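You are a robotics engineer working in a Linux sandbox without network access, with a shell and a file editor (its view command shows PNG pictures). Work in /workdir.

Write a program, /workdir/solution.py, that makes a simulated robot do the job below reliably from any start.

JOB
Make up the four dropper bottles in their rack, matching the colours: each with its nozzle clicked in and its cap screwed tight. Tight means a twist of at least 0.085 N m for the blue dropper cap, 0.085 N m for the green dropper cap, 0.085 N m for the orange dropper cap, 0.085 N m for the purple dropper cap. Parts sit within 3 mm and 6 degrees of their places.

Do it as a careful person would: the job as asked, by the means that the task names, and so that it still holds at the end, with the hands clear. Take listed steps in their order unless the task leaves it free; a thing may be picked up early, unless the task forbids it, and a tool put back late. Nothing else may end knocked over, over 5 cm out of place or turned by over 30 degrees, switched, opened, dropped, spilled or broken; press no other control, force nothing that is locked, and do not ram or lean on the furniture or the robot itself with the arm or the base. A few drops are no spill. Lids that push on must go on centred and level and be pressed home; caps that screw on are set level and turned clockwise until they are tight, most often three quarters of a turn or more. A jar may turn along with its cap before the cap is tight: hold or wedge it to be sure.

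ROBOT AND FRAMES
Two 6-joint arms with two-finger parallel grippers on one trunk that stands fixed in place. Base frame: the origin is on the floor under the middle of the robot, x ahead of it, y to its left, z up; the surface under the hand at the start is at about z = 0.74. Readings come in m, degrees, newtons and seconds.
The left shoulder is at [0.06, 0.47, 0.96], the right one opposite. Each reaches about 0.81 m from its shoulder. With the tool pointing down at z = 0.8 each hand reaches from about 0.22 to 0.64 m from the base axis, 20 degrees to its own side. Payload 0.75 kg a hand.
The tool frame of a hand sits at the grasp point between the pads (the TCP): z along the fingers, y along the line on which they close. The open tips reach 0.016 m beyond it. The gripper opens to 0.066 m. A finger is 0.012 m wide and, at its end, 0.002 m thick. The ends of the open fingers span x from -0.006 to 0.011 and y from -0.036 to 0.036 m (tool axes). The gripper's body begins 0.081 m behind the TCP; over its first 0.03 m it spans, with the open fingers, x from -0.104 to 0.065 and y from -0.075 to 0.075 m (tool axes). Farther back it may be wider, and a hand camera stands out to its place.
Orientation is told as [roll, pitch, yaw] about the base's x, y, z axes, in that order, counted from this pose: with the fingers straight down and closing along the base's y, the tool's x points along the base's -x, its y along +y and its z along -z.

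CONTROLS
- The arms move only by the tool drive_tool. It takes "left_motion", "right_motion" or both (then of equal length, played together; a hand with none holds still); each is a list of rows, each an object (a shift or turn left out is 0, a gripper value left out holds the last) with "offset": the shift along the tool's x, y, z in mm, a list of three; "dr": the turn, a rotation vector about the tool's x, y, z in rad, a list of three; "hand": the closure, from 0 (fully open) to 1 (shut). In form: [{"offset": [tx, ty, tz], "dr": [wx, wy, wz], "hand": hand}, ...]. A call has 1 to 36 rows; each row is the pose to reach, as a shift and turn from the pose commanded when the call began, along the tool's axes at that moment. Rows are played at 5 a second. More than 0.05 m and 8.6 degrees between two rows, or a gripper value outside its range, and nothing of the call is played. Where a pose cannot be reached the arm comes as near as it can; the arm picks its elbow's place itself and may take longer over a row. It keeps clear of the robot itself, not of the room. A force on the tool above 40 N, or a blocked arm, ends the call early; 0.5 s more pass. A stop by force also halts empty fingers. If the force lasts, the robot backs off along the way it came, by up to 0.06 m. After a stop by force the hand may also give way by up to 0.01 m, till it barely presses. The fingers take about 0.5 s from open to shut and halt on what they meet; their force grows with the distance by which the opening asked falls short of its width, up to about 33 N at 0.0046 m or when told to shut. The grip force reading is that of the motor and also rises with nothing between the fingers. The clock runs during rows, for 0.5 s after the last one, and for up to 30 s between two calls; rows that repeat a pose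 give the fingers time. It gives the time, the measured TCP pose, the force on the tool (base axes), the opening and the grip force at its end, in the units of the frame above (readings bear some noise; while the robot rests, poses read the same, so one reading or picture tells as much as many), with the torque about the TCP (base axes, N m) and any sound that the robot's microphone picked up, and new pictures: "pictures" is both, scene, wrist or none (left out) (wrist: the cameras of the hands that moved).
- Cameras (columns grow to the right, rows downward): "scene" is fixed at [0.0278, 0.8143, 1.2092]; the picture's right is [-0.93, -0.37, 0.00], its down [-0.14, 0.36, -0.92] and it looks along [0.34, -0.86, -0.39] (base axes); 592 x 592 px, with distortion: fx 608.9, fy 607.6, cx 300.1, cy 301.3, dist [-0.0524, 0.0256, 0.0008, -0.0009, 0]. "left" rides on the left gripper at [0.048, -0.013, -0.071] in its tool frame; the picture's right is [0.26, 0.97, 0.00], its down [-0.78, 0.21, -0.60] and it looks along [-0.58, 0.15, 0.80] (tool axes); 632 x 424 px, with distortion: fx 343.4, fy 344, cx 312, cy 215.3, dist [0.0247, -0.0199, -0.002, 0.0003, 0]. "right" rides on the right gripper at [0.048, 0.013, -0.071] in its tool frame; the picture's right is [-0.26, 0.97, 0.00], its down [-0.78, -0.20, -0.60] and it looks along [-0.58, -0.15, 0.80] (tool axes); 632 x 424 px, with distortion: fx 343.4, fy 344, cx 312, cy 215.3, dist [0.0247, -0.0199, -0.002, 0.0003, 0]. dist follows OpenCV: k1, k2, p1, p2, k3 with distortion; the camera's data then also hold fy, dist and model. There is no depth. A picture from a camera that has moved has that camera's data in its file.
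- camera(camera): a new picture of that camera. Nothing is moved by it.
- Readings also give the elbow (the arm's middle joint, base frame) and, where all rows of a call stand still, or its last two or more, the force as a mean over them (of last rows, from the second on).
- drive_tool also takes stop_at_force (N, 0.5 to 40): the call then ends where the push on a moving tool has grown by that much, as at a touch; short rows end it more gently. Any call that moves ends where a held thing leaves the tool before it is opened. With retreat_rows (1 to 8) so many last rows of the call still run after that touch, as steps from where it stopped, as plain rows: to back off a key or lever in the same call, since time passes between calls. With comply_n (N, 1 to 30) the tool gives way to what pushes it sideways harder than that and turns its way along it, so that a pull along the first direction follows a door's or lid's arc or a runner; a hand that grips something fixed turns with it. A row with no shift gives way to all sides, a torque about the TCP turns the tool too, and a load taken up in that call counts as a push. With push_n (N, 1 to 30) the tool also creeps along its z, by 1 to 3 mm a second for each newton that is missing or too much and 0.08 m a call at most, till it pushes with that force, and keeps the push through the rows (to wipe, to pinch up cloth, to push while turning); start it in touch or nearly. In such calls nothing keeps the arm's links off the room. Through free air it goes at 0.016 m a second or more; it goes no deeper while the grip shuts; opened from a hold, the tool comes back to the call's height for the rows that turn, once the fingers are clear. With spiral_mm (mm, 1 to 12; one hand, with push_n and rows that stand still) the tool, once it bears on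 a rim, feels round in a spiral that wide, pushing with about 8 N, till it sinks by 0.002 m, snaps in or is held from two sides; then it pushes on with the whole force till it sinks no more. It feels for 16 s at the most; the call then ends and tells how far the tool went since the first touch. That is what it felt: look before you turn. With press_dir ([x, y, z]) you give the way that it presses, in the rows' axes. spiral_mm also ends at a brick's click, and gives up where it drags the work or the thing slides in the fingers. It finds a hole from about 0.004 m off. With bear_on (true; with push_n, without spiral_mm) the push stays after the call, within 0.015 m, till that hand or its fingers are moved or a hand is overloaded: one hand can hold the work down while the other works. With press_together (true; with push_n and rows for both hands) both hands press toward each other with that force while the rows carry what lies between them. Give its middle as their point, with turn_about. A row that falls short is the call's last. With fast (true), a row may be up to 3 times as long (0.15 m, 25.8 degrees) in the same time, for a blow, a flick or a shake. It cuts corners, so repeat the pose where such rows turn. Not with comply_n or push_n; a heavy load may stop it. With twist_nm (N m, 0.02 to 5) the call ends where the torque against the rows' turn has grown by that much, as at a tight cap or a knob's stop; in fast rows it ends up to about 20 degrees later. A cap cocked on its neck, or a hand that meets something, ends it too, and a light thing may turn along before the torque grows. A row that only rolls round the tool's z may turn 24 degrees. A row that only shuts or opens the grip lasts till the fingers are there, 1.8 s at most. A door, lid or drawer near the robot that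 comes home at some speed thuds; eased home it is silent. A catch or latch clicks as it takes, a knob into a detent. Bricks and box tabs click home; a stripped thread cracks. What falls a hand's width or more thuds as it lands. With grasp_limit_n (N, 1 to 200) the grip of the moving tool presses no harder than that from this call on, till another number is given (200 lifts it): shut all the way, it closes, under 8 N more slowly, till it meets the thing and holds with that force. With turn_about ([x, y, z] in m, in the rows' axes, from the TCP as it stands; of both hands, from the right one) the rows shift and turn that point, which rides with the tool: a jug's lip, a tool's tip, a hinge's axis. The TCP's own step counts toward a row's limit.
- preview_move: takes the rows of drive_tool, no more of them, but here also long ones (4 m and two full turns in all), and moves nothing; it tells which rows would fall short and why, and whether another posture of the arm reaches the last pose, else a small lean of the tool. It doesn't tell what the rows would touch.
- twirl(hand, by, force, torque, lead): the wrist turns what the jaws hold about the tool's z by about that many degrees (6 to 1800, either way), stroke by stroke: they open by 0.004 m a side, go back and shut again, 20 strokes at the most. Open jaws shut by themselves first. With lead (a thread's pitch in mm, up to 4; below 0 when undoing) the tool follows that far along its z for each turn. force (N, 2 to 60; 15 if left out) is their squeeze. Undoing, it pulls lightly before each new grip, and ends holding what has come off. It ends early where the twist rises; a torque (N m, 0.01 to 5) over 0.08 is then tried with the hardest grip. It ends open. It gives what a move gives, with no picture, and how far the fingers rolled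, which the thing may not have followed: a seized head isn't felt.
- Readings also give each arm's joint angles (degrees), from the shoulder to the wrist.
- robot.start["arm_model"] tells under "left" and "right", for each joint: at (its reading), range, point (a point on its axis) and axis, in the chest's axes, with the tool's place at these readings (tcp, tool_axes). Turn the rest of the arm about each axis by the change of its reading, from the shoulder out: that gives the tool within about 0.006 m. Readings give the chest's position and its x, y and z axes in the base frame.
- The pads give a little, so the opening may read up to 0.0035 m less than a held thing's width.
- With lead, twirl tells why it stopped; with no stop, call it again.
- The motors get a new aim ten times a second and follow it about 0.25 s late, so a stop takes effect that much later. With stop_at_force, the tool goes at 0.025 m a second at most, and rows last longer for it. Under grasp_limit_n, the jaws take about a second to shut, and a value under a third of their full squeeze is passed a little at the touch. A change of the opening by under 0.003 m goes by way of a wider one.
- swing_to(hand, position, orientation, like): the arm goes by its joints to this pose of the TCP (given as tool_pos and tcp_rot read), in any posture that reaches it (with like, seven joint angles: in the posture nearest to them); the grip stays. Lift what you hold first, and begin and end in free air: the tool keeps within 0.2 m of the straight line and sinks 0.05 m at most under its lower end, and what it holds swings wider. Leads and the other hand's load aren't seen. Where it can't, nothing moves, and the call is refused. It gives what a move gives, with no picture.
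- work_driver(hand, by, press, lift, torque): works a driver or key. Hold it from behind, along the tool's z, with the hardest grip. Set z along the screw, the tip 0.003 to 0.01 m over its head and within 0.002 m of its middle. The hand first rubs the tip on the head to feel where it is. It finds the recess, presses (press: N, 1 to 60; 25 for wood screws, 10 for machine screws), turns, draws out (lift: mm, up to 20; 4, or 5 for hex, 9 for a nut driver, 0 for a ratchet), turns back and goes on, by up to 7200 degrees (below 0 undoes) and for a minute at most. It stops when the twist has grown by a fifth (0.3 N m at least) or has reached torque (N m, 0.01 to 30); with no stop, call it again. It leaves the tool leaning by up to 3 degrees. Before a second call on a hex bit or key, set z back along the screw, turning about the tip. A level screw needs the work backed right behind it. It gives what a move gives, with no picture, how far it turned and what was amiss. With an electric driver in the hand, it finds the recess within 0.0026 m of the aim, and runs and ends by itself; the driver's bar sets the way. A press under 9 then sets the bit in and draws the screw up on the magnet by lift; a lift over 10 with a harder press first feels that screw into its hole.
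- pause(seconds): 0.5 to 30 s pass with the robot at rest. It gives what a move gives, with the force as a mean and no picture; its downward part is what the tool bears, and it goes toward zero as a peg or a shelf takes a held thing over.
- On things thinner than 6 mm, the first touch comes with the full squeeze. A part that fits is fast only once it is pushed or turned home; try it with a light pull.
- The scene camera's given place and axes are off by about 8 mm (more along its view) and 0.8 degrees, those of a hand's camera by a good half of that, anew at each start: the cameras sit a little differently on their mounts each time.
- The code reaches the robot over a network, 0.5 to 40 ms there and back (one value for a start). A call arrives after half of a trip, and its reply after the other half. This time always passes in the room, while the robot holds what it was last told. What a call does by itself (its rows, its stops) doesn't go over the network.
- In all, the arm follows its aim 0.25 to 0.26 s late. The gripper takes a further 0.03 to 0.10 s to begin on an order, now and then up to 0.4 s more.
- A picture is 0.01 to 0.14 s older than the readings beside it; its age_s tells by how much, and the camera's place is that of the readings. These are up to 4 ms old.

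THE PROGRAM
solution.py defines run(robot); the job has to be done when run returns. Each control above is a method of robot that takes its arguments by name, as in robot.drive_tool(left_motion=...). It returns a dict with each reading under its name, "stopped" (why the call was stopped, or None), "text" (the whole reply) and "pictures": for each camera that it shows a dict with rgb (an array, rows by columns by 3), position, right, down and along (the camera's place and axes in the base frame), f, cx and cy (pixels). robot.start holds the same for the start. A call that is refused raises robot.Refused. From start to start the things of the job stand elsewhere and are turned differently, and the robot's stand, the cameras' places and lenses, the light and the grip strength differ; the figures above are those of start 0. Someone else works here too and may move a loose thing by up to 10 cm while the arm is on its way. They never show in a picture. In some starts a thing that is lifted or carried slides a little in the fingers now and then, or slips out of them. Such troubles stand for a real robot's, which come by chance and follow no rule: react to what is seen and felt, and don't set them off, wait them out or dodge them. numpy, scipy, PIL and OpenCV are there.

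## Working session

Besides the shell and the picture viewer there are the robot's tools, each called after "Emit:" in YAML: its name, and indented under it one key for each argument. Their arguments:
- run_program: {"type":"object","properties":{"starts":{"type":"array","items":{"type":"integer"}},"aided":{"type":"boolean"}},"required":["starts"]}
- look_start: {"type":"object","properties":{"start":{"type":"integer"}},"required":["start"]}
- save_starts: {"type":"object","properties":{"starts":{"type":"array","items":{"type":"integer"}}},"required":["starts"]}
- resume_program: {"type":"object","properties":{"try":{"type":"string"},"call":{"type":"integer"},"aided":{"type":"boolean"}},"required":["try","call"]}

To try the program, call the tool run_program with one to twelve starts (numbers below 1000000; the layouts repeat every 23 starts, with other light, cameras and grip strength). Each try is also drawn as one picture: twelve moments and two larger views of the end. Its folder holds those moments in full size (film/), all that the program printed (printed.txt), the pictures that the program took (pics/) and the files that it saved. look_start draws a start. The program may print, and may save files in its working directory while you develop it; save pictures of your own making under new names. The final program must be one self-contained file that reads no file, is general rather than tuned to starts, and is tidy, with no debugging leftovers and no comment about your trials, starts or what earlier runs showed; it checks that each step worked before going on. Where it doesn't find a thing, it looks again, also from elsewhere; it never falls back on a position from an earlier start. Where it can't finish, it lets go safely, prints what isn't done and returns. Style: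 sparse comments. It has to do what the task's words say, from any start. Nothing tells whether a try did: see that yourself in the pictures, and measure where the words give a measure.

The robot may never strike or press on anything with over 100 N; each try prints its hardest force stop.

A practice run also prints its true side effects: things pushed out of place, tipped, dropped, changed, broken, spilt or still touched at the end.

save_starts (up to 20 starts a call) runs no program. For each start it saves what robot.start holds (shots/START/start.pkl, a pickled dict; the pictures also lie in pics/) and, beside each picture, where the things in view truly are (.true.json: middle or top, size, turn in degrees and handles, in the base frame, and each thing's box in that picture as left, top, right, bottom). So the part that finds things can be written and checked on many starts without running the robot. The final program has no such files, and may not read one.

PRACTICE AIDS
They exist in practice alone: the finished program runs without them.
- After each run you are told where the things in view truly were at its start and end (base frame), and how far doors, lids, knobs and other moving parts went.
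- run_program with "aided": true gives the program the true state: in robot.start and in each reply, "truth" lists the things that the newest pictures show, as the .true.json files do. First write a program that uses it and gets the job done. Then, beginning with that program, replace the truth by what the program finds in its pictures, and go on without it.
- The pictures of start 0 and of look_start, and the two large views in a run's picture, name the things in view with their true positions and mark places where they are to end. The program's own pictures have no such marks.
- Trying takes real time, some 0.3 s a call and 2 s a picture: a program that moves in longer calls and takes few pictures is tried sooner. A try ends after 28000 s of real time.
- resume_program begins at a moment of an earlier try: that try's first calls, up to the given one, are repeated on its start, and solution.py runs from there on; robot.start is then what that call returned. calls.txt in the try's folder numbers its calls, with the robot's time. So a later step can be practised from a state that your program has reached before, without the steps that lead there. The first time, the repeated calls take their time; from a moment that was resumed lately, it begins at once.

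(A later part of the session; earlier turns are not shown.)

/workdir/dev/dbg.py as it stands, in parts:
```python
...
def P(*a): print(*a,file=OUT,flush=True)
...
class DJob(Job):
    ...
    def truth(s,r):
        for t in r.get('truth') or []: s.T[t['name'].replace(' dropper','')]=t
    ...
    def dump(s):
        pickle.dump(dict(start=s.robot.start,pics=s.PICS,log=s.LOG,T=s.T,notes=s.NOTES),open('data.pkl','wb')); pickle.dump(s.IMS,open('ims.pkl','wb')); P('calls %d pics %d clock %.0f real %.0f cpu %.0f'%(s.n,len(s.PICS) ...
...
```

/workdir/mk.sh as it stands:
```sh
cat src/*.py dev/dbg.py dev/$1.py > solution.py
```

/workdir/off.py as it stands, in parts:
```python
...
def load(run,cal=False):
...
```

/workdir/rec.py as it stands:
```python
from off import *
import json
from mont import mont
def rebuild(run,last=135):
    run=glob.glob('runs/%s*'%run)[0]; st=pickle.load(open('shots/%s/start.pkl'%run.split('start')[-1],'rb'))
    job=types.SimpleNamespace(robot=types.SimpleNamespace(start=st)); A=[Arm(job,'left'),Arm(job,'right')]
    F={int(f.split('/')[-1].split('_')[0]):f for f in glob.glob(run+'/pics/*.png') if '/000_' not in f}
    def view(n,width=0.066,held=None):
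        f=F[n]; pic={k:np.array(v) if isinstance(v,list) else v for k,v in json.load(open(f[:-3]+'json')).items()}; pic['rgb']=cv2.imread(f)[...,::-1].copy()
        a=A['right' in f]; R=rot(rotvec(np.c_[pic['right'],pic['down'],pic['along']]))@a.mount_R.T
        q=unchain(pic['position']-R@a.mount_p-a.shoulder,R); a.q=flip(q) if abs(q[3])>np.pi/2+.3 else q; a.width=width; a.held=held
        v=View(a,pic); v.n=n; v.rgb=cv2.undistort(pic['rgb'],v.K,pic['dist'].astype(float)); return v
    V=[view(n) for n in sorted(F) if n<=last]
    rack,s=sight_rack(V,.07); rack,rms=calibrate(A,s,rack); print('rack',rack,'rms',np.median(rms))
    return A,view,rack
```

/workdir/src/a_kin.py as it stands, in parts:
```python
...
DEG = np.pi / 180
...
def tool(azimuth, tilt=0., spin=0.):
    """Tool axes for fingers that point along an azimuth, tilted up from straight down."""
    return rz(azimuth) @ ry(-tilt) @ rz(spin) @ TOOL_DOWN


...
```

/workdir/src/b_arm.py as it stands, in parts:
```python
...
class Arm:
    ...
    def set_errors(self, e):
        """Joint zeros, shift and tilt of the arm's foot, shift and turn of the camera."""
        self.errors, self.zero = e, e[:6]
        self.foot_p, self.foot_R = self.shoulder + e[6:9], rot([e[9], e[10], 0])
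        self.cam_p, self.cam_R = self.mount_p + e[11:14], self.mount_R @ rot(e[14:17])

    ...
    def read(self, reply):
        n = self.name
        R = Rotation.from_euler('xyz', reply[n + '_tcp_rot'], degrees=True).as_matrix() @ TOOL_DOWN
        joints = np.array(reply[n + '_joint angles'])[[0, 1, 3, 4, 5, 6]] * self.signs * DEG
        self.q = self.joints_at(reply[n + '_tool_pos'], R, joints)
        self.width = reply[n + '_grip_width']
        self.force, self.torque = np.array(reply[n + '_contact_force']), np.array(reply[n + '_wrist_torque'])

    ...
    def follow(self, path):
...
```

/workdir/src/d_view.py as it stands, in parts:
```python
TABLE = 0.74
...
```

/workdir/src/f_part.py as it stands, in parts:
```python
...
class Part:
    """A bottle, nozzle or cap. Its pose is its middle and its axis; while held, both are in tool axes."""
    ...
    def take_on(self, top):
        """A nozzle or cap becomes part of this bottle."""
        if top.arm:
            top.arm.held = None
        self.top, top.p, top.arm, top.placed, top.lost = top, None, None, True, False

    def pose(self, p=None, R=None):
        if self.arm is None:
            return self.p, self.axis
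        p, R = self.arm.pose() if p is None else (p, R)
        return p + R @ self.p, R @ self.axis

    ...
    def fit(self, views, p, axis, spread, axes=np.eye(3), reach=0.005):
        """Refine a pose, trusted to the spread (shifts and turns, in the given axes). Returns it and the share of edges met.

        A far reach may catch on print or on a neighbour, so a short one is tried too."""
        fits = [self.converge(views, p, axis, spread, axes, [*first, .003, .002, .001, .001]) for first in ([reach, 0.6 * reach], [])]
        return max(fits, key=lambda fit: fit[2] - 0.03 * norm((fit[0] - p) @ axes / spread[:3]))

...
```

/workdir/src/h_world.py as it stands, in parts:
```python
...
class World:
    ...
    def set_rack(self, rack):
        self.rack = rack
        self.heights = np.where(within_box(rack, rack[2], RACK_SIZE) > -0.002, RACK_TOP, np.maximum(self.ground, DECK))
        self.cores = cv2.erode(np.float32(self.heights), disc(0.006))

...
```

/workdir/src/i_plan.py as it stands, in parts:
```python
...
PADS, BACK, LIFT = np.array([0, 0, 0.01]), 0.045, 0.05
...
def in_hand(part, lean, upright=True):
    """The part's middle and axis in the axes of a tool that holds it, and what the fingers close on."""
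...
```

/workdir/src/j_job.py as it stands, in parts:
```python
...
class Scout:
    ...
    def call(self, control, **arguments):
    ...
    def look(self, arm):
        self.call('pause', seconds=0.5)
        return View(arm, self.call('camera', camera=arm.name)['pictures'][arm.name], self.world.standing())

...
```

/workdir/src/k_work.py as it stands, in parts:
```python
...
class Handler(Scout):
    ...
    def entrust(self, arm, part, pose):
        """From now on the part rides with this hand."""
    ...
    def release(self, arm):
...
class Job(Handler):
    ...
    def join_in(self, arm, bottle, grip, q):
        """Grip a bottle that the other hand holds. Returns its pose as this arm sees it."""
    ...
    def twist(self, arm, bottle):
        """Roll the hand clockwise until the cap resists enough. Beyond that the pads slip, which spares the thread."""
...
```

```bash
cd /workdir && cat src/i_plan.py
```

```text
OPENING = {'bottle': 0.048, 'nozzle': 0.023, 'cap': 0.038}
PADS, BACK, LIFT = np.array([0, 0, 0.01]), 0.045, 0.05
# Angles between the fingers and the part's axis, for carries from and to standing (1), lying (0) or upside down (-1).
LEANS = {(1, 1): (0, 6, 12, 18, 24, 29, 35, 40, 45, -20, -35), (0, 1): (-42, -48, -51, 48, 55, 59, 62),
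         (0, 0): [way * lean for lean in range(42, 139, 12) for way in (1, -1)], (-1, 0): (128, 135, -135, -142)}
# The table leaves no room for more lean than this; a part that is set down a little askew rights itself.
MOST_LEAN = -40 * DEG, 51 * DEG
Grip = collections.namedtuple('Grip', 'p axis handle')


def attitude(axis):
    return int(round(axis[2] * 0.8))


def basis(z, y):
    y = unit(y - z * (y @ z))
    return np.c_[np.cross(y, z), y, z]


def lean_of(axis):
    return np.arctan2(-axis[0], -axis[2])


def in_hand(part, lean, upright=True):
    """The part's middle and axis in the axes of a tool that holds it, and what the fingers close on."""
    s, c = np.sin(lean * DEG), np.cos(lean * DEG)
    axis, handle = np.array([-s, 0, -c]), 'cap' if part.capped and upright else part.kind
    along, across = 0.004 * upright if handle == 'bottle' else SEAT['cap'] * part.capped - 0.0055, 0
    if handle == 'nozzle':  # The lower corner of the fingertips keeps just off the collar, or off the table.
        along = 0.006 * c + max(0.008 * s, -0.003 * s) - 0.001 if upright else 0.002
        across = -0.0015 if upright else np.sign(s) * min(0.0035, 0.007 * abs(c))
    return Grip(PADS - axis * along + across * np.array([-c, 0, s]), axis, handle)


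def holding(grip, pose, jaws):
    """The tool pose that puts a held part at a pose, with the jaws closing along the given line."""
    axis, lean = grip[1], lean_of(grip[1])
    if attitude(pose[1]) == 1 and abs(lean) < 68 * DEG:
        axis = ry(np.clip(lean, *MOST_LEAN) - lean) @ axis
    R = basis(pose[1], jaws) @ basis(axis, np.array([0., 1, 0])).T
    return pose[0] - R @ grip[0], R


class Planner:
    """Finds how to bring a part to its place, setting it down on the way if need be."""

    def __init__(self, world, part):
        self.world, self.part, self.rooms = world, part, {}
        self.margin, self.slack = (0.0005, 2 * DEG) if part.arm else (0.003, 0.)
        self.things, self.full_rack = [other for other in world.standing() if other is not part], world.full_rack()

    def room(self, arm, handle, p, full):
        things = tuple(other for other in self.things + self.full_rack * full if norm((other.p - p)[:2]) > 0.008)
        if (arm, handle, things) not in self.rooms:
            self.rooms[arm, handle, things] = self.world.room(arm, OPENING[handle], things, (self.world.other(arm).rest, 0.066))
        return self.rooms[arm, handle, things]

    def stance(self, arm, grip, pose, full=False, bold=False):
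        """The cost and joint angles of the best way to hold the part at a pose (with the rack as it is, or full), or None.

        A bold one may come very near other things, and have one finger higher than the other."""
        facing, lying, options = heading(arm.facing(pose[0])), attitude(pose[1]) == 0, []
        square, margin = unit(np.cross(pose[1], UP if lying else facing)), self.margin - 0.004 * bold
        rolls = (0, 8, -8, 16, -16, 24, -24) if bold else (0,)
        for turn in np.add.outer(rolls, (0, 180)).ravel() if lying else range(-180, 180, 15):
            p, R = holding(grip, pose, rot(pose[1] * turn * DEG) @ square)
            q = arm.solve(p, R, None, self.slack) if R[2, 2] < -0.3 else None
            if q is not None:
                strain = 4 * abs(R[:, 2] @ np.cross(UP, facing)) + 0.1 * abs(q[5]) + 10 * abs(R[2, 1]) * lying
                strain += 30 * max(0, 1.2 - q[2]) ** 2 + 20 * max(0, 0.55 - abs(q[4])) ** 2
                options.append((strain, p, R, q))
        best, room = None, self.room(arm, grip.handle, pose[0], full)
        for strain, p, R, q in sorted(options, key=lambda option: option[0]):
            if best and best[0] < strain:
                break
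            gap = room(q)
            if gap > margin:
                near = [arm.solve(p + way, R, q, 2 * self.slack) for way in (-BACK * R[:, 2], LIFT * UP)]
                if all(n is not None and room(n) > 2 * abs(margin) for n in near):
                    cost = strain + 12 * max(0, 1 - gap / 0.012) ** 2
                    best = (cost, q) if not best or cost < best[0] else best
        return best

    def shut_in(self):
        """Whether a full rack would leave no way to pick the part up."""
        part, stands = self.part, attitude(self.part.axis)
        leans = [lean for (start, _), leans in LEANS.items() if start == stands for lean in leans]
        return not any(self.stance(arm, in_hand(part, lean, stands == 1), part.pose(), True) for arm in self.world.arms for lean in leans)

    def plan(self, direct=True, bold=False):
        """The first carry on the way home: arm, grip, joint angles to pick up, and pose to set down (None for home).

        None if there is no way."""
        part = self.part
        poses = [part.pose(), (self.world.home(part), UP)]

        @functools.lru_cache(None)
        def stance(arm, lean, upright, i):
            return self.stance(arm, in_hand(part, lean, upright), poses[i], i > 1 and part.kind != 'bottle', bold and i == 0)

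        def carries(i, targets):
            stands = attitude(poses[i][1])
            for j, rest in targets.items():
                leans = LEANS.get((stands, attitude(poses[j][1])), ()) if j > 1 or stands == 1 and (direct or i) else ()
                for arm, lean in itertools.product(self.world.arms, leans):
                    first = stance(arm, lean, stands == 1, i)
                    second = first and stance(arm, lean, stands == 1, j)
                    if second:
                        awkward = (lean < 0) + abs(lean) / 25 if stands == 1 else lean in (-51, 62)
                        if attitude(poses[j][1]) == stands == 0:
                            awkward = abs(abs(lean) - 90) / 25
                        yield rest + 2 + first[0] + second[0] + awkward + 3 * norm(poses[i][0] - poses[j][0]), arm, lean, first[1], j

        targets, spots = {1: 0.}, None
        for depth, axes in enumerate(([], [UP], [UP], attitudes(part.kind, True))):
            spots = spots or axes and self.spots()
            first = len(poses)
            poses += [(spot + UP * part.depth(axis), axis) for axis in axes for spot in spots]
            costs = {i: min((carry[0] for carry in carries(i, targets)), default=None) for i in range(first, len(poses))}
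            targets.update({i: cost for i, cost in costs.items() if cost})
            best = min(carries(0, targets), key=lambda carry: carry[0], default=None)
            if best and (best[0] < 8 * (depth + 1) or depth > 1 + bold):
                _, arm, lean, q, j = best
                return arm, in_hand(part, lean, attitude(part.axis) == 1), q, poses[j] if j > 1 else None

    def spots(self):
        """A spread of free places: near the part, between the arms and near its home."""
        free, chosen = self.world.free_spots(self.part), []
        for wish, count in ((self.part.pose()[0], 6), (np.array([0.34, 0, TABLE]), 14), (self.world.home(self.part), 17)):
            for spot in sorted(free, key=lambda spot: norm(spot - wish)):
                if len(chosen) < count and all(norm(spot - other) > 0.045 for other in chosen):
                    chosen.append(spot)
        return chosen

    def meeting(self, arm, grip):
        """Where the other hand can hold the bottle that an arm carries by its cap.

        Returns the joint angles to bring it there, the other hand's grip and joint angles, and those for twisting."""
        holder, options, best = self.world.other(arm), [], None
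        side, upright = in_hand(self.part, 90, False), in_hand(self.part, 0)
        side = side._replace(p=side.p - 0.005 * UP)

        def stances(who, grip, spot, turn, steps_back):
            p, R = holding(grip, (spot, UP), heading(who.facing(spot) + (90 + turn) * DEG))
            return [who.solve(p - k * BACK * R[:, 2], R) for k in range(steps_back + 1)]

        for x, y, z in itertools.product((0.34, 0.38, 0.42, 0.46), (0.04, 0.1, -0.02), (0.85, 0.88, 0.91)):
            spot = np.array([x, arm.side * y, z])
            twisting = [q for turn in (50, 25, 0, -25, -50) for q in stances(arm, upright, spot, turn, turn == 50)]
            for turn, swivel in itertools.product((0, -20, 20), (0, -25, 25)):
                mine, theirs = stances(arm, grip, spot, swivel, 1) + twisting, stances(holder, side, spot, turn, 2)
                if all(q is not None for q in mine + theirs) and min(abs(q[4]) for q in theirs[:2]) > 20 * DEG:
                    strain = 50 * (z - 0.85) + 0.05 * (abs(turn) + abs(swivel)) + 20 * max(0, 1.2 - min(q[2] for q in mine + theirs))
                    options.append((strain + 20 * max(0, 0.45 - abs(mine[0][4])), spot, mine, theirs))
        room = self.world.room(arm, OPENING['cap'], self.things, (holder.rest, 0.066))
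        for strain, spot, mine, theirs in sorted(options, key=lambda option: option[0]):
            if best and best[0] < strain:
                break
            beside = [self.world.room(holder, OPENING['bottle'], self.things, (q, OPENING['cap'])) for q in mine]
            gaps = [room(q) for q in mine] + [gap(q) for gap in beside for q in theirs]
            gaps += [np.linalg.norm(other.balls()[:, :3] - spot + 0.034 * UP, axis=1).min() - 0.035 for other in self.things]
            cost = strain + 1000 * max(0, 0.015 - min(gaps))
            if min(gaps) > 0.006 and (not best or cost < best[0]):
                best = cost, mine[0], side, theirs[0], mine[2]
        if not best:
            raise Fault('no room to tighten the ' + self.part.top.name)
        return best[1:]
```

```bash
cd /workdir && cat t77.py && cat src/j_job.py && cat src/f_part.py
```

```text
from rec import *
np.set_printoptions(precision=1)
A,view,rack=rebuild('048_start6121'); ims=[]
for col,held,side,top in(('orange',1189,1197,1211),('green',1296,1303,1316),('green',1433,1440,1454),('green',1739,1746,1759),('green',1910,1918,1930),('blue',2078,2085,2098)):
    b=Part('bottle',col,None,Part('cap',col)); v=view(held,.0207); best=None
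    for lean in(20,29,35,40,45):
        g=in_hand(b,lean); f=b.fit([v],v.tcp+v.tool@g.p,v.tool@g.axis,[.001,.0004,.001,.02,.04,.02],v.tool)
        if not best or f[2]>best[2]: best=f
    p,axis,s=best; print(col,held,'held',p*1e3,axis/DEG,'%.2f'%s)
    v=view(side,.048); p,axis,s=Part('bottle',col).fit([v],p,axis,[.005,.005,.0004,.04,.04,.04],v.axes,.01); print('  side',p*1e3,axis/DEG,'%.2f'%s); ims.append(overlay(v,b,p,axis))
    v=view(top,.038); ims.append(overlay(v,b,p,axis,half=90)); p2,axis2,s=b.fit([v],p,axis,[.005,.005,.005,.04,.04,.04],v.axes,.01); print('  top ',p2*1e3,axis2/DEG,'%.2f'%s,'cap shift',(p2+.041*axis2-p-.041*axis)*1e3); ims.append(overlay(v,b,p2,axis2,half=90))
    ims.append(cv2.cvtColor(cv2.resize(v.tint(col)[1][:260,190:450]*255,(300,300)),cv2.COLOR_GRAY2BGR))
mont(ims,'v/m.png',4,1)


# Inward azimuth, radius, height, tilt and spin of the tool.
SURVEY = [(-15, .22, 1.08, -12, -10), (25, .22, 1.10, -12, 10), (55, .30, 1.10, -12, 25), (72, .45, 1.08, -8, 60),
          (42, .46, 1.02, 5, 10), (12, .42, 1.02, 5, 30), (-12, .42, 1.02, 0, -35)]
SIGHT = unit([-0.25, 0, 1])
# Height over its home at which a part stands on the rim that it has to pass, and at which it rests once past it.
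RIM, REST = {'bottle': 0.016, 'nozzle': 0.007, 'cap': 0.013}, {'bottle': 0., 'nozzle': 0.0045, 'cap': 0.003}
# How far off the middle it still gets past that rim.
PLAY = {'bottle': 0.0015, 'nozzle': 0.0011, 'cap': 0.0018}


class Scout:
    """Moves the arms through free air and finds things."""

    def __init__(self, robot):
        self.robot = robot
        self.arms = [Arm(self, 'left'), Arm(self, 'right')]
        self.world = World(self.arms)
        self.sounds = ''

    def call(self, control, **arguments):
        try:
            reply = getattr(self.robot, control)(**arguments)
        except self.robot.Refused as refusal:
            raise Refusal('a move was refused: %s' % refusal)
        if 'left_tool_pos' in reply:
            for arm in self.arms:
                arm.read(reply)
        self.sounds += str(reply.get('heard') or '')
        return reply

    def look(self, arm):
        self.call('pause', seconds=0.5)
        return View(arm, self.call('camera', camera=arm.name)['pictures'][arm.name], self.world.standing())

    def travel(self, arm, goal):
        for stop in self.world.route(arm, goal):
            start = arm.q
            for q in np.linspace(start, stop, int(abs(stop - start)[:5].max() / (50 * DEG)) + 2)[1:]:
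                arm.glide(q)

    def park(self, arm):
        if abs(arm.q - arm.rest).max() > 3 * DEG:
            self.travel(arm, arm.rest)

    def free_hand(self, arm, width=0.066):
        """Make one empty hand ready, with the other out of its way."""
        self.park(self.world.other(arm))
        if abs(arm.width - width) > 0.002:
            arm.grip(width)

    def look_from(self, arm, postures):
        """A view from each posture that the arm can get to."""
        views = []
        for q in postures:
            with contextlib.suppress(Fault):
                self.travel(arm, q)
                views.append(self.look(arm))
        return views

    def sweep(self, arm, shift=0):
        self.free_hand(arm)
        gap, postures = self.world.room(arm), []
        for azimuth, radius, z, tilt, spin in SURVEY:
            azimuth = -arm.side * (azimuth + shift) * DEG
            q = arm.solve(np.r_[arm.shoulder[:2], z] + heading(azimuth) * radius, tool(azimuth, tilt * DEG, arm.side * spin * DEG))
            if q is not None and gap(q) > 0.02:
                postures.append(q)
        return self.look_from(arm, postures)

    def orbit(self, arm, target, count, distances=(.23, .32), marks=None):
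        """Views of a place (that show most of the marked points), in postures as unlike as can be."""
        self.free_hand(arm)
        gap, poses = self.world.room(arm), []
        for turn, tilt, spin, distance in itertools.product((-50, -25, 0, 25, 50), (-15, 10, 25, 42), range(-150, 151, 50), distances):
            R = tool(arm.facing(target) + turn * DEG, tilt * DEG, spin * DEG)
            q = arm.solve(target - R @ (arm.cam_p + unit(SIGHT - [0, 6 * arm.cam_p[1], 0]) * distance), R)
            if q is not None and gap(q) > 0.025 and unit(target - arm.camera(q)[0])[2] < -0.68:
                poses.append(q)
        if marks is not None:
            poses = sorted(poses, key=lambda q: -self.world.in_sight(arm, q, marks).sum())[:max(count, len(poses) // 3)]
        chosen, tour = [arm.q], [arm.q]
        while len(chosen) <= min(count, len(poses)):
            chosen.append(max(poses, key=lambda q: min(norm((q - c) * [3, 2, 1.5, 1, 1, .5]) for c in chosen)))
        chosen.pop(0)
        while chosen:
            tour.append(chosen.pop(int(np.argmin([norm(q - tour[-1]) for q in chosen]))))
        return self.look_from(arm, tour[1:])

    def nearer(self, p):
        return min(self.arms, key=lambda arm: norm(p - arm.shoulder))

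    def survey(self):
        world, views = self.world, []
        for arm in sorted(self.arms, key=lambda arm: -abs(arm.pose()[0][1])):
            self.park(arm)
        for shift in (0, 14, -12):
            views += self.sweep(self.arms[0], shift) + self.sweep(self.arms[1], shift)
            rack, _ = sight_rack(views, 0.06)
            if rack is not None:
                break
        else:
            raise Fault('the rack was not found')
        for arm in self.arms[::-1]:
            views += self.orbit(arm, np.r_[rack[:2], RACK_TOP], 9)
        rack, sights = sight_rack(views, 0.07)
        rack, self.rms = calibrate(self.arms, sights, rack)
        for view in views:
            view.place()
        leaflet = chart_leaflet(views)
        world.ground = np.maximum(chart_trays(views), TABLE if leaflet is None else leaflet)
        world.set_rack(rack)
        self.spot(views, list(world.parts.values()))

    def spot(self, views, parts):
        """Search pictures for lost parts."""
        for colour in HUES:
            wanted = [part for part in parts if part.colour == colour]
            taken = [part.p for part in self.world.standing() if not part.lost]
            for part, pose in search(views, wanted, self.world.heights, taken).items() if wanted else []:
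                (part.p, part.axis), part.lost = pose, False

    def spot_in_rack(self, views, part):
        """Whether a bottle stands in some well, or a nozzle or cap rests on its bottle."""
        world, bottle = self.world, self.world.bottle_for(part)
        places = [world.home(part, colour) + REST[part.kind] * UP for colour in (HUES if part is bottle else [part.colour] * bottle.placed)]
        for shift, tilt in ((0.0015, 0.01), (0.004, 0.15)) if places else ():
            fits = [part.fit(nearest_views(views, p, 4), p, UP, [shift] * 3 + [tilt] * 3, reach=0.008) for p in places]
            p, axis, score = max(fits, key=lambda fit: fit[2])
            self.note('stock', part, p, axis, score, None)
            if score > 0.5:
                part.p, part.axis, part.lost = p, axis if axis[2] < np.cos(5 * DEG) else UP, False
                part.placed = part is bottle and part.axis is UP and norm(p - world.home(part)) < 0.005
                return True
        return False

    def find(self, part):
        """Look for a part round its last place, then all over the table."""
        places, views = [np.array([x, y, TABLE]) for x in (0.33, 0.55) for y in (0, 0.22, -0.22, 0.45, -0.45)], []
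        if part.p is not None:
            last = np.r_[part.p[:2], TABLE]
            places = [last] + sorted(places, key=lambda p: norm(p - last))
        for place in places:
            views = views[-8:] + self.orbit(self.nearer(place), place, 4, (.3, .36))
            if not self.spot_in_rack(views, part):
                self.spot(views, [part])
            if not part.lost:
                return
        part.p = None
        raise Fault('the %s was not found' % part.name)

    def take_stock(self):
        """Look at the rack again, and at what stands in it."""
        world = self.world
        place = np.r_[world.rack[:2], RACK_TOP]
        marks = np.array([world.home(bottle) + z * UP for bottle in world.bottles for z in (-0.01, 0.02, 0.05)])
        views = self.orbit(self.nearer(place), place, 4, (.26, .32, .38), marks)
        rack, sights = sight_rack(views, 0.015)
        if len(sights) < 2:
            views += self.sweep(self.arms[0]) + self.sweep(self.arms[1])
            rack, sights = sight_rack(views, 0.015)
        if not sights:
            raise Fault('the rack was not found')
        world.set_rack(fit_rack(sights, rack))
        for part in world.parts.values():
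            if (part.lost or part.placed and part.kind == 'bottle') and not self.spot_in_rack(views, part):
                part.lost, part.placed = True, False
        self.spot(views, [part for part in world.parts.values() if part.lost])

    def note(self, *what):
        pass


# Convex pieces of each part as (height over its base, radius) in mm.
PROFILES = {'bottle': [[(0, 15), (48, 15), (53, 13.5), (56, 9)], [(56, 7.4), (68, 7.4)]],
            'nozzle': [[(0, 3.8), (2, 4.7), (7, 4.7)], [(7, 7.1), (9, 7.1)], [(9, 5.5), (17, 5.5), (24, 1.8)]],
            'cap': [[(0, 11.1), (18, 11), (34, 8.6), (36, 7.4)]]}
LABEL = 0.026, 0.0458, 0.01505, 0.00566
# Height of a fitted part's middle over that of its bottle.
SEAT = {'bottle': 0., 'nozzle': 0.039, 'cap': 0.041}
SHADING = 0.00008


class Part:
    """A bottle, nozzle or cap. Its pose is its middle and its axis; while held, both are in tool axes."""

    def __init__(self, kind, colour, p=None, top=None):
        self.kind, self.colour, self.name = kind, colour, '%s %s' % (colour, kind)
        self.p, self.axis, self.arm, self.top = p, UP, None, top
        self.lost, self.placed, self.tight = True, False, False
        self.tries = self.faults = 0
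        self.height = PROFILES[kind][-1][-1][0] / 1000
        self.pieces = [np.array(piece) / 1000 - [self.height / 2, 0] for piece in PROFILES[kind]]
        z, r = np.vstack(self.pieces).T
        along = np.linspace(z[0] + r[0] / 2, z[-1] - r[-1] / 2, 6)
        self.beads = np.c_[along, np.maximum(np.interp(along, z, r), 0.007) * 1.05]

    @property
    def capped(self):
        return self.top is not None and self.top.kind == 'cap'

    def take_on(self, top):
        """A nozzle or cap becomes part of this bottle."""
        if top.arm:
            top.arm.held = None
        self.top, top.p, top.arm, top.placed, top.lost = top, None, None, True, False

    def pose(self, p=None, R=None):
        if self.arm is None:
            return self.p, self.axis
        p, R = self.arm.pose() if p is None else (p, R)
        return p + R @ self.p, R @ self.axis

    def balls(self, *tool_pose):
        p, axis = self.pose(*tool_pose)
        beads = np.vstack([self.beads, self.top.beads + [SEAT[self.top.kind], 0]]) if self.top else self.beads
        return np.c_[p + beads[:, :1] * axis, beads[:, 1]]

    def depth(self, axis):
        """How far it reaches below its middle."""
        z, r = np.vstack(self.pieces).T
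        return (r * np.hypot(axis[0], axis[1]) - z * axis[2]).max()

    def silhouette(self, view, p, axis):
        out, hulls, found = circle(24) @ frame(axis).T, [], []
        for piece in self.pieces[-2:] if self.placed else self.pieces:
            points = (p + piece[:, :1, None] * axis + piece[:, 1:, None] * out * 1.006).reshape(-1, 3)
            uv = view.project(points)
            order = cv2.convexHull(uv.astype(np.float32), returnPoints=False)[:, 0]
            corners = np.c_[points, uv][np.r_[order, order[0]]]
            sides = np.diff(corners[:, 3:], axis=0)
            lengths = np.r_[0, np.cumsum(np.linalg.norm(sides, axis=1) + 1e-9)]
            n = sides @ [[0, -1], [1, 0]] / np.diff(lengths)[:, None]
            at = np.linspace(0, lengths[-1], int(np.clip(lengths[-1] / 3, 12, 60)), endpoint=False) + 0.01
            side = np.minimum(np.searchsorted(lengths, at) - 1, len(n) - 1)
            share = ((at - lengths[side]) / np.diff(lengths)[side])[:, None]
            found.append(np.c_[corners[side] * (1 - share) + corners[side + 1] * share, n[side]])
            hulls.append((n, (n * corners[:-1, 3:]).sum(1)))
        for i, j in itertools.permutations(range(len(found)), 2):
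            found[i] = found[i][(found[i][:, 3:5] @ hulls[j][0].T - hulls[j][1]).max(1) > 0.3]
        found = np.vstack(found)
        return [(self.colour, found[:, :3], found[:, 3:5], found[:, 5:])]

    def label(self, view, p, axis):
        """The edges of a bottle's coloured band, and of its mouth."""
        low, high, radius, mouth = LABEL
        out, base, sight = circle(40) @ frame(axis).T, p - axis * self.height / 2, view.eye - p
        front = out[(out @ sight - radius) * (high - low) * view.K[0, 0] > 3.5 * sight @ sight]
        curves = [(self.colour, base + axis * z + front * radius, np.cross(axis, front), way * axis) for z, way in ((low, -1), (high, 1))]
        across = sight - axis * (sight @ axis)
        if norm(across) > 0.45 * norm(sight):
            c = radius / norm(across)
            for side in (-1, 1):
                limb = c * unit(across) + side * np.sqrt(max(0, 1 - c * c)) * np.cross(axis, unit(across))
                curves.append((self.colour, base + np.linspace(low + 0.003, high - 0.003, 8)[:, None] * axis + limb * radius, axis, limb))
        top = base + axis * self.height
        if not self.top and unit(view.eye - top) @ axis > 0.4:
            curves.append((None, top + out[::2] * mouth, np.cross(axis, out[::2]), out[::2]))
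        return [(colour, points, *normals(view, points, along, outward)) for colour, points, along, outward in curves if len(points)]

    def outline(self, view, p, axis):
        if self.kind != 'bottle':
            return self.silhouette(view, p, axis)
        return self.label(view, p, axis) + (self.top.silhouette(view, p + SEAT[self.top.kind] * axis, axis) if self.top else [])

    def measure(self, view, p, axis, reach):
        """For each visible point of the outline: how it moves with pose and girth, and how far off the edge is (pixels)."""
        rows = [np.zeros((0, 8))]
        if (p - view.eye) @ view.axes[:, 2] < 0.045:
            return rows[0]
        near = [balls for part, balls in view.things.items() if part is not self and norm(balls[0, :3] - p) < 0.12]
        others = np.vstack([np.zeros(4)] + near)
        for colour, points, uv, n in self.outline(view, p, axis):
            seen = view.sees(points, 0.0004, self) & ~screened(view.eye, points, others)
            if seen.any():
                points, uv, n = points[seen], uv[seen], n[seen]
                scale = view.K[0, 0] / ((points - view.eye) @ view.axes[:, 2:])
                shift = np.c_[n, -(n * view.rays(uv)[:, :2]).sum(1)] * scale @ view.axes.T
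                offset = view.edges(colour, uv, n, np.ceil(max(1.5, reach * scale.mean())))
                rows.append(np.c_[shift, np.cross(points - p, shift), scale, offset])
        return np.vstack(rows)

    def fit(self, views, p, axis, spread, axes=np.eye(3), reach=0.005):
        """Refine a pose, trusted to the spread (shifts and turns, in the given axes). Returns it and the share of edges met.

        A far reach may catch on print or on a neighbour, so a short one is tried too."""
        fits = [self.converge(views, p, axis, spread, axes, [*first, .003, .002, .001, .001]) for first in ([reach, 0.6 * reach], [])]
        return max(fits, key=lambda fit: fit[2] - 0.03 * norm((fit[0] - p) @ axes / spread[:3]))

    def converge(self, views, p, axis, spread, axes, reaches):
        root = block_diag(axes, axes, 1) * np.r_[spread, SHADING]
        x, pose = np.zeros(7), (p, axis)
        for reach in reaches:
            rows = [np.zeros((0, 8))] + [self.measure(view, *pose, reach) for view in views]
            trust = np.concatenate([np.full(len(r), min(1, 25 / (len(r) + 1))) for r in rows])
            rows = np.vstack(rows)
            found = np.isfinite(rows[:, 7])
            if found.sum() < 6:
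                return p, axis, 0.
            A, b, step, x[6] = rows[found, :7] @ root, rows[found, 7], np.zeros(7), 0
            for tolerance in (6, 2, 1, 0.7):
                weight = trust[found] / (1 + ((b - A @ step) / tolerance) ** 2) / 0.4 ** 2
                step = np.linalg.solve(A.T * weight @ A + np.eye(7), A.T * weight @ b - x)
            x += step
            pose = p + (root @ x)[:3], rot((root @ x)[3:6]) @ axis
        return *pose, float((1 / (1 + ((b - A @ step) / 1.2) ** 4)) @ trust[found] / (trust.sum() + 2))
```

```bash
cd /workdir && cat > t78.py <<'E'
from rec import *
A,view,rack=rebuild('048_start6121')
b=Part('bottle','green',None,Part('cap','green')); v=view(1433,.0207); best=None
for lean in(20,29,35,40,45):
    g=in_hand(b,lean); f=b.fit([v],v.tcp+v.tool@g.p,v.tool@g.axis,[.001,.0004,.001,.02,.04,.02],v.tool)
    if not best or f[2]>best[2]: best=f
p,axis,s=best
v=view(1440,.048); p,axis,s=Part('bottle','green').fit([v],p,axis,[.005,.005,.0004,.04,.04,.04],v.axes,.01); print(p,axis,s)
pickle.dump(dict(start=pickle.load(open('shots/6121/start.pkl','rb')),errors=[a.errors for a in A],rack=rack,pose=(p,axis)),open('r6121.pkl','wb'))
E
python t78.py
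cat > dev/r1.py <<'E'
class RJob(DJob):
    def note(s,what,part,p,axis,score,view):
        if what!='twist': return super().note(what,part,p,axis,score,view)
        a,h=s.arms; c,b=s.T[part.colour+' cap'],s.T[part.colour+' bottle']; tp,R=a.pose()
        P(s.n,'rel %d bot y%d t%d'%((c['yaw']-b['yaw']+180)%360-180,b['yaw'],b['tilt']),'T %.2f load %.2f'%(p,axis),'w %.1f %.1f'%(a.width*1e3,h.width*1e3),'cap-pad',(np.array(c['centre'])-tp-R@PADS)@R*1e3,'cap',np.array(c['centre'])*1e3,'dq',(a.aim-a.q)/DEG,'F',a.force)
def run(robot):
    now=robot.start; S=pickle.load(open('/workdir/r6121.pkl','rb')); robot.start=S['start']
    J=RJob(robot); J.truth(now)
    try:
        for a,e in zip(J.arms,S['errors']): a.set_errors(e)
        J.world.set_rack(S['rack']); J.world.ground=np.zeros_like(J.world.ground)+TABLE if getattr(J.world,'ground',None) is not None else None
        J.call('pause',seconds=.5)
        arm,holder=J.arms
        for a in J.arms: a.target=a.aim=a.q
        arm.closure,holder.closure,holder.handle=1-.038/.066,1.,'bottle'
        bottle=J.world.parts['bottle','green']; bottle.take_on(J.world.parts['cap','green']); bottle.lost=False
        J.entrust(holder,bottle,S['pose'])
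        P('q',arm.q/DEG,holder.q/DEG)
        J.hover=lambda arm,q: J.look(arm)
        J.join_in(arm,bottle,in_hand(bottle,0),arm.q)
        J.twist(arm,bottle); P('tight',bottle.tight)
    except Exception: P(traceback.format_exc()[-620:])
    finally: J.dump()
E
sh mk.sh r1; grep -n "ground" src/h_world.py | head
```

```text
rack [ 0.57  0.08 -1.09] rms 0.18808896304281103
[0.34 0.1  0.85] [-0.01 -0.02  1.  ] 0.821869396818823
14:        self.ground = self.heights = self.cores = np.where(CELLS[..., 0] < 0.6, TABLE + 0.11, TABLE + 0.28)
24:        self.heights = np.where(within_box(rack, rack[2], RACK_SIZE) > -0.002, RACK_TOP, np.maximum(self.ground, DECK))
```

Emit:
resume_program:
  try: "048_start6121"
  call: 1386
  aided: true

```text
start 6121: the program ran to its end; ended at 1537 s after 29 calls; force stops 0; side effects: drop bottle green is still touched; drop cap green is still touched; picture: runs/050_start6121/film.png
truly, at the start (base frame, m): dropper rack middle [0.567, 0.083, 0.751], turned -62.0 degrees; blue dropper bottle middle [0.449, 0.2, 0.774], turned 176.0 degrees; green dropper bottle middle [0.356, 0.044, 0.774], turned 169.0 degrees; orange dropper bottle middle [0.653, 0.407, 0.774], turned 121.0 degrees; purple dropper bottle middle [0.429, 0.435, 0.778], turned 151.0 degrees; blue dropper nozzle middle [0.522, -0.331, 0.752], turned -97.0 degrees; blue dropper cap middle [0.394, -0.175, 0.758], turned 158.0 degrees; green dropper nozzle middle [0.461, -0.374, 0.752], turned 129.0 degrees; green dropper cap middle [0.51, -0.388, 0.758], turned -90.0 degrees; orange dropper nozzle middle [0.457, -0.241, 0.756], turned -101.0 degrees; orange dropper cap middle [0.43, 0.086, 0.758], turned -24.0 degrees; purple dropper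 nozzle middle [0.654, -0.209, 0.752], turned 138.0 degrees; purple dropper cap middle [0.606, -0.18, 0.762], turned -94.0 degrees; job tray middle [0.525, -0.223, 0.748], turned -90.0 degrees
truly, at the end (base frame, m): dropper rack middle [0.567, 0.083, 0.751], turned -62.0 degrees; blue dropper bottle middle [0.529, 0.161, 0.78], turned 51.0 degrees; green dropper bottle middle [0.345, 0.103, 0.851], turned -66.0 degrees; orange dropper bottle middle [0.583, 0.059, 0.78], turned -58.0 degrees; purple dropper bottle middle [0.609, 0.008, 0.78], turned -25.0 degrees; blue dropper cap middle [0.529, 0.161, 0.822], turned 123.0 degrees; green dropper cap middle [0.345, 0.103, 0.891], turned -31.0 degrees; orange dropper cap middle [0.583, 0.059, 0.821], turned 98.0 degrees; purple dropper cap middle [0.609, 0.008, 0.82], turned -114.0 degrees; job tray middle [0.489, 0.384, 0.746], turned -99.0 degrees; job tray middle [0.525, -0.223, 0.748], turned -90.0 degrees; leaflet middle [0.773, 0.114, 0.873], turned -93.0 degrees
```

```bash
cd /workdir && R=$(ls -d runs/050*) && cat $R/out.txt
```

```text
1 gripped green bottle  0.0  r loc [0.3 0.  4.8] lean 90/-0 w 28.5 F -1
q [-54.2  23.1  81.1   3.8  74.8 -47. ] [ 54.9  54.1  90.5 -34.1 -61.8  19.4]
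3 join green bottle [339.2 101.4 850.2] 0.48 err [-2.8 -2.6  1.2] t1 y-66 r loc [-1.7  1.2  5.5] lean 91/-1 w 28.5 F 0
11 rel 133 bot y-66 t1 T -0.06 load 0.08 w 20.9 28.5 cap-pad [-2.2  3.1 -5.3] cap [342. 104. 891.] dq [ 0.1 -1.  -0.5 -0.1 -0.   0.7] F [ 3.2 -6.3 -0.9]
12 rel 124 bot y-66 t1 T -0.05 load 0.04 w 20.9 28.5 cap-pad [-1.5  3.3 -5.3] cap [342. 104. 891.] dq [ 0.1 -1.  -0.4 -0.  -0.1  0.2] F [ 4.9 -7.1  0.2]
13 rel 116 bot y-66 t0 T -0.02 load 0.05 w 20.9 28.5 cap-pad [-1.   3.4 -5.2] cap [342. 104. 891.] dq [ 0.1 -1.  -0.5 -0.1  0.   0.5] F [ 0.3 -0.8 -0.4]
14 rel 108 bot y-66 t0 T -0.02 load 0.03 w 20.9 28.5 cap-pad [-0.6  3.5 -5.2] cap [342. 104. 891.] dq [ 0.1 -0.9 -0.5 -0.   0.1  0.3] F [ 1.9 -1.7  0.4]
15 rel 100 bot y-66 t0 T -0.03 load 0.04 w 20.9 28.5 cap-pad [-0.   3.5 -5.1] cap [342. 104. 891.] dq [ 0.1 -0.9 -0.5  0.   0.1  0.3] F [ 1.  -2.1  0.6]
16 rel 92 bot y-66 t0 T -0.05 load 0.06 w 20.9 28.5 cap-pad [ 0.5  3.4 -5.1] cap [342. 104. 891.] dq [ 0.1 -0.9 -0.5 -0.   0.1  0.5] F [ 3.5 -4.3  0.3]
17 rel 84 bot y-66 t0 T -0.05 load 0.04 w 20.9 28.5 cap-pad [ 1.   3.2 -4.9] cap [342. 104. 891.] dq [ 0.1 -0.9 -0.5 -0.   0.1  0.3] F [-1.3  2.3 -0.7]
18 rel 76 bot y-66 t0 T -0.02 load 0.04 w 20.9 28.5 cap-pad [ 1.4  3.1 -4.9] cap [342. 104. 891.] dq [ 0.1 -0.9 -0.5 -0.   0.   0.4] F [ 2.9 -3.7  0.1]
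19 rel 68 bot y-66 t0 T -0.07 load 0.07 w 20.9 28.5 cap-pad [ 1.7  2.8 -4.9] cap [342. 104. 891.] dq [ 0.1 -0.9 -0.6  0.   0.1  0.4] F [ 3.8 -6.5  0.5]
20 rel 60 bot y-66 t0 T -0.09 load 0.08 w 20.9 28.5 cap-pad [ 2.2  3.2 -5.1] cap [343. 104. 891.] dq [ 0.  -0.9 -0.6  0.   0.2  0.4] F [  7.3 -10.1   2.6]
21 rel 53 bot y-66 t0 T -0.11 load 0.12 w 20.9 28.5 cap-pad [ 2.4  3.2 -5.1] cap [343. 104. 891.] dq [ 0.  -0.9 -0.6  0.   0.2  0.9] F [ 2.8 -3.8 -0.6]
22 rel 45 bot y-66 t0 T -0.18 load 0.16 w 20.9 28.5 cap-pad [ 2.6  2.  -5.3] cap [343. 104. 891.] dq [-0.1 -0.9 -0.6  0.1  0.3  0.9] F [-2.7  2.5  0.3]
27 rel 42 bot y-66 t1 T -0.17 load 0.17 w 20.7 28.5 cap-pad [-1.5  3.7 -5.7] cap [343. 104. 891.] dq [-0.1 -1.2 -0.3 -0.1  0.1  1.1] F [  8.9 -12.2   1.3]
28 rel 35 bot y-66 t1 T -0.15 load 0.15 w 20.7 28.5 cap-pad [-2.1  4.1 -5.7] cap [344. 104. 891.] dq [-0.1 -1.2 -0.3  0.1  0.1  1.1] F [ 2.3 -2.7  0.5]
29 rel 35 bot y-66 t1 T -0.23 load 0.23 w 20.7 28.5 cap-pad [-2.9  3.9 -5.7] cap [345. 103. 891.] dq [-0.1 -1.1 -0.3  0.1  0.1  1.5] F [ 5.1 -7.3  0.1]
tight True
calls 29 pics 1 clock 1537 real 39 cpu 2
```

```bash
cd /workdir && cat > dev/r1.py <<'E'
class RJob(DJob):
    def note(s,what,part,p,axis,score,view):
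        if what!='twist': return super().note(what,part,p,axis,score,view)
        a,h=s.arms; c,b=s.T[part.colour+' cap'],s.T[part.colour+' bottle']; tp,R=a.pose()
        P(s.n,'rel %d bot y%d t%d'%((c['yaw']-b['yaw']+180)%360-180,b['yaw'],b['tilt']),'T %.2f load %.2f'%(p,axis),'w %.1f %.1f'%(a.width*1e3,h.width*1e3),'cap-pad',(np.array(c['centre'])-tp-R@PADS)*1e3,'cap',np.array(c['centre'])*1e3,'dq',(a.aim-a.q)/DEG,'dt %.1f'%(s.r['clock']-s.LOG[-2][2]['clock']))
    def close_on(s,arm,part,grip,pose):
        R=arm.pose()[1]; super().close_on(arm,part,grip,(pose[0]+R@s.off*1e-3,pose[1]))
def run(robot):
    now=robot.start; S=pickle.load(open('/workdir/r6121.pkl','rb')); robot.start=S['start']
    J=RJob(robot); J.truth(now)
    try:
        for a,e in zip(J.arms,S['errors']): a.set_errors(e)
        J.world.ground=np.zeros_like(J.world.ground)+TABLE; J.world.set_rack(S['rack'])
        J.call('pause',seconds=.5)
        arm,holder=J.arms
        for a in J.arms: a.target=a.aim=a.q
        arm.closure,holder.closure,holder.handle=1-.038/.066,1.,'bottle'
        bottle=J.world.parts['bottle','green']; bottle.take_on(J.world.parts['cap','green']); bottle.lost=False
        J.entrust(holder,bottle,S['pose'])
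        q=arm.q.copy()
        J.hover=lambda arm,_: (arm.follow(np.linspace(arm.q,q,4)[1:]),J.look(arm))[1]
        for J.off in eval(open('/workdir/par.txt').read()):
            P('=== off',J.off)
            try:
                J.join_in(arm,bottle,in_hand(bottle,0),arm.q)
                J.twist(arm,bottle); P('tight',bottle.tight)
            except Fault as e: P('FAULT',e)
            if arm.handle: J.release(arm)
    except Exception: P(traceback.format_exc()[-620:])
    finally: J.dump()
E
echo "[(2,0,0),(0,0,0),(-2,0,0),(0,2,0),(0,-2,0),(0,0,-3),(3.5,0,0),(-3.5,0,0)]" > par.txt; sh mk.sh r1
```

```text
(no output)
```

Emit:
resume_program:
  try: "048_start6121"
  call: 1386
  aided: true

```text
start 6121: the program ran to its end; ended at 1669 s after 148 calls; force stops 0; side effects: drop bottle green is still touched; picture: runs/051_start6121/film.png
truly, at the start (base frame, m): dropper rack middle [0.567, 0.083, 0.751], turned -62.0 degrees; blue dropper bottle middle [0.449, 0.2, 0.774], turned 176.0 degrees; green dropper bottle middle [0.356, 0.044, 0.774], turned 169.0 degrees; orange dropper bottle middle [0.653, 0.407, 0.774], turned 121.0 degrees; purple dropper bottle middle [0.429, 0.435, 0.778], turned 151.0 degrees; blue dropper nozzle middle [0.522, -0.331, 0.752], turned -97.0 degrees; blue dropper cap middle [0.394, -0.175, 0.758], turned 158.0 degrees; green dropper nozzle middle [0.461, -0.374, 0.752], turned 129.0 degrees; green dropper cap middle [0.51, -0.388, 0.758], turned -90.0 degrees; orange dropper nozzle middle [0.457, -0.241, 0.756], turned -101.0 degrees; orange dropper cap middle [0.43, 0.086, 0.758], turned -24.0 degrees; purple dropper nozzle middle [0.654, -0.209, 0.752], turned 138.0 degrees; purple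 dropper cap middle [0.606, -0.18, 0.762], turned -94.0 degrees; job tray middle [0.525, -0.223, 0.748], turned -90.0 degrees
truly, at the end (base frame, m): dropper rack middle [0.567, 0.083, 0.751], turned -62.0 degrees; blue dropper bottle middle [0.529, 0.161, 0.78], turned 51.0 degrees; green dropper bottle middle [0.352, 0.099, 0.846], turned -65.0 degrees; orange dropper bottle middle [0.583, 0.059, 0.78], turned -58.0 degrees; purple dropper bottle middle [0.609, 0.008, 0.78], turned -25.0 degrees; blue dropper cap middle [0.529, 0.161, 0.822], turned 123.0 degrees; green dropper cap middle [0.351, 0.092, 0.886], turned -30.0 degrees; orange dropper cap middle [0.583, 0.059, 0.821], turned 98.0 degrees; purple dropper cap middle [0.609, 0.008, 0.82], turned -114.0 degrees; job tray middle [0.489, 0.384, 0.746], turned -99.0 degrees; job tray middle [0.525, -0.223, 0.748], turned -90.0 degrees; leaflet middle [0.773, 0.114, 0.873], turned -93.0 degrees
```

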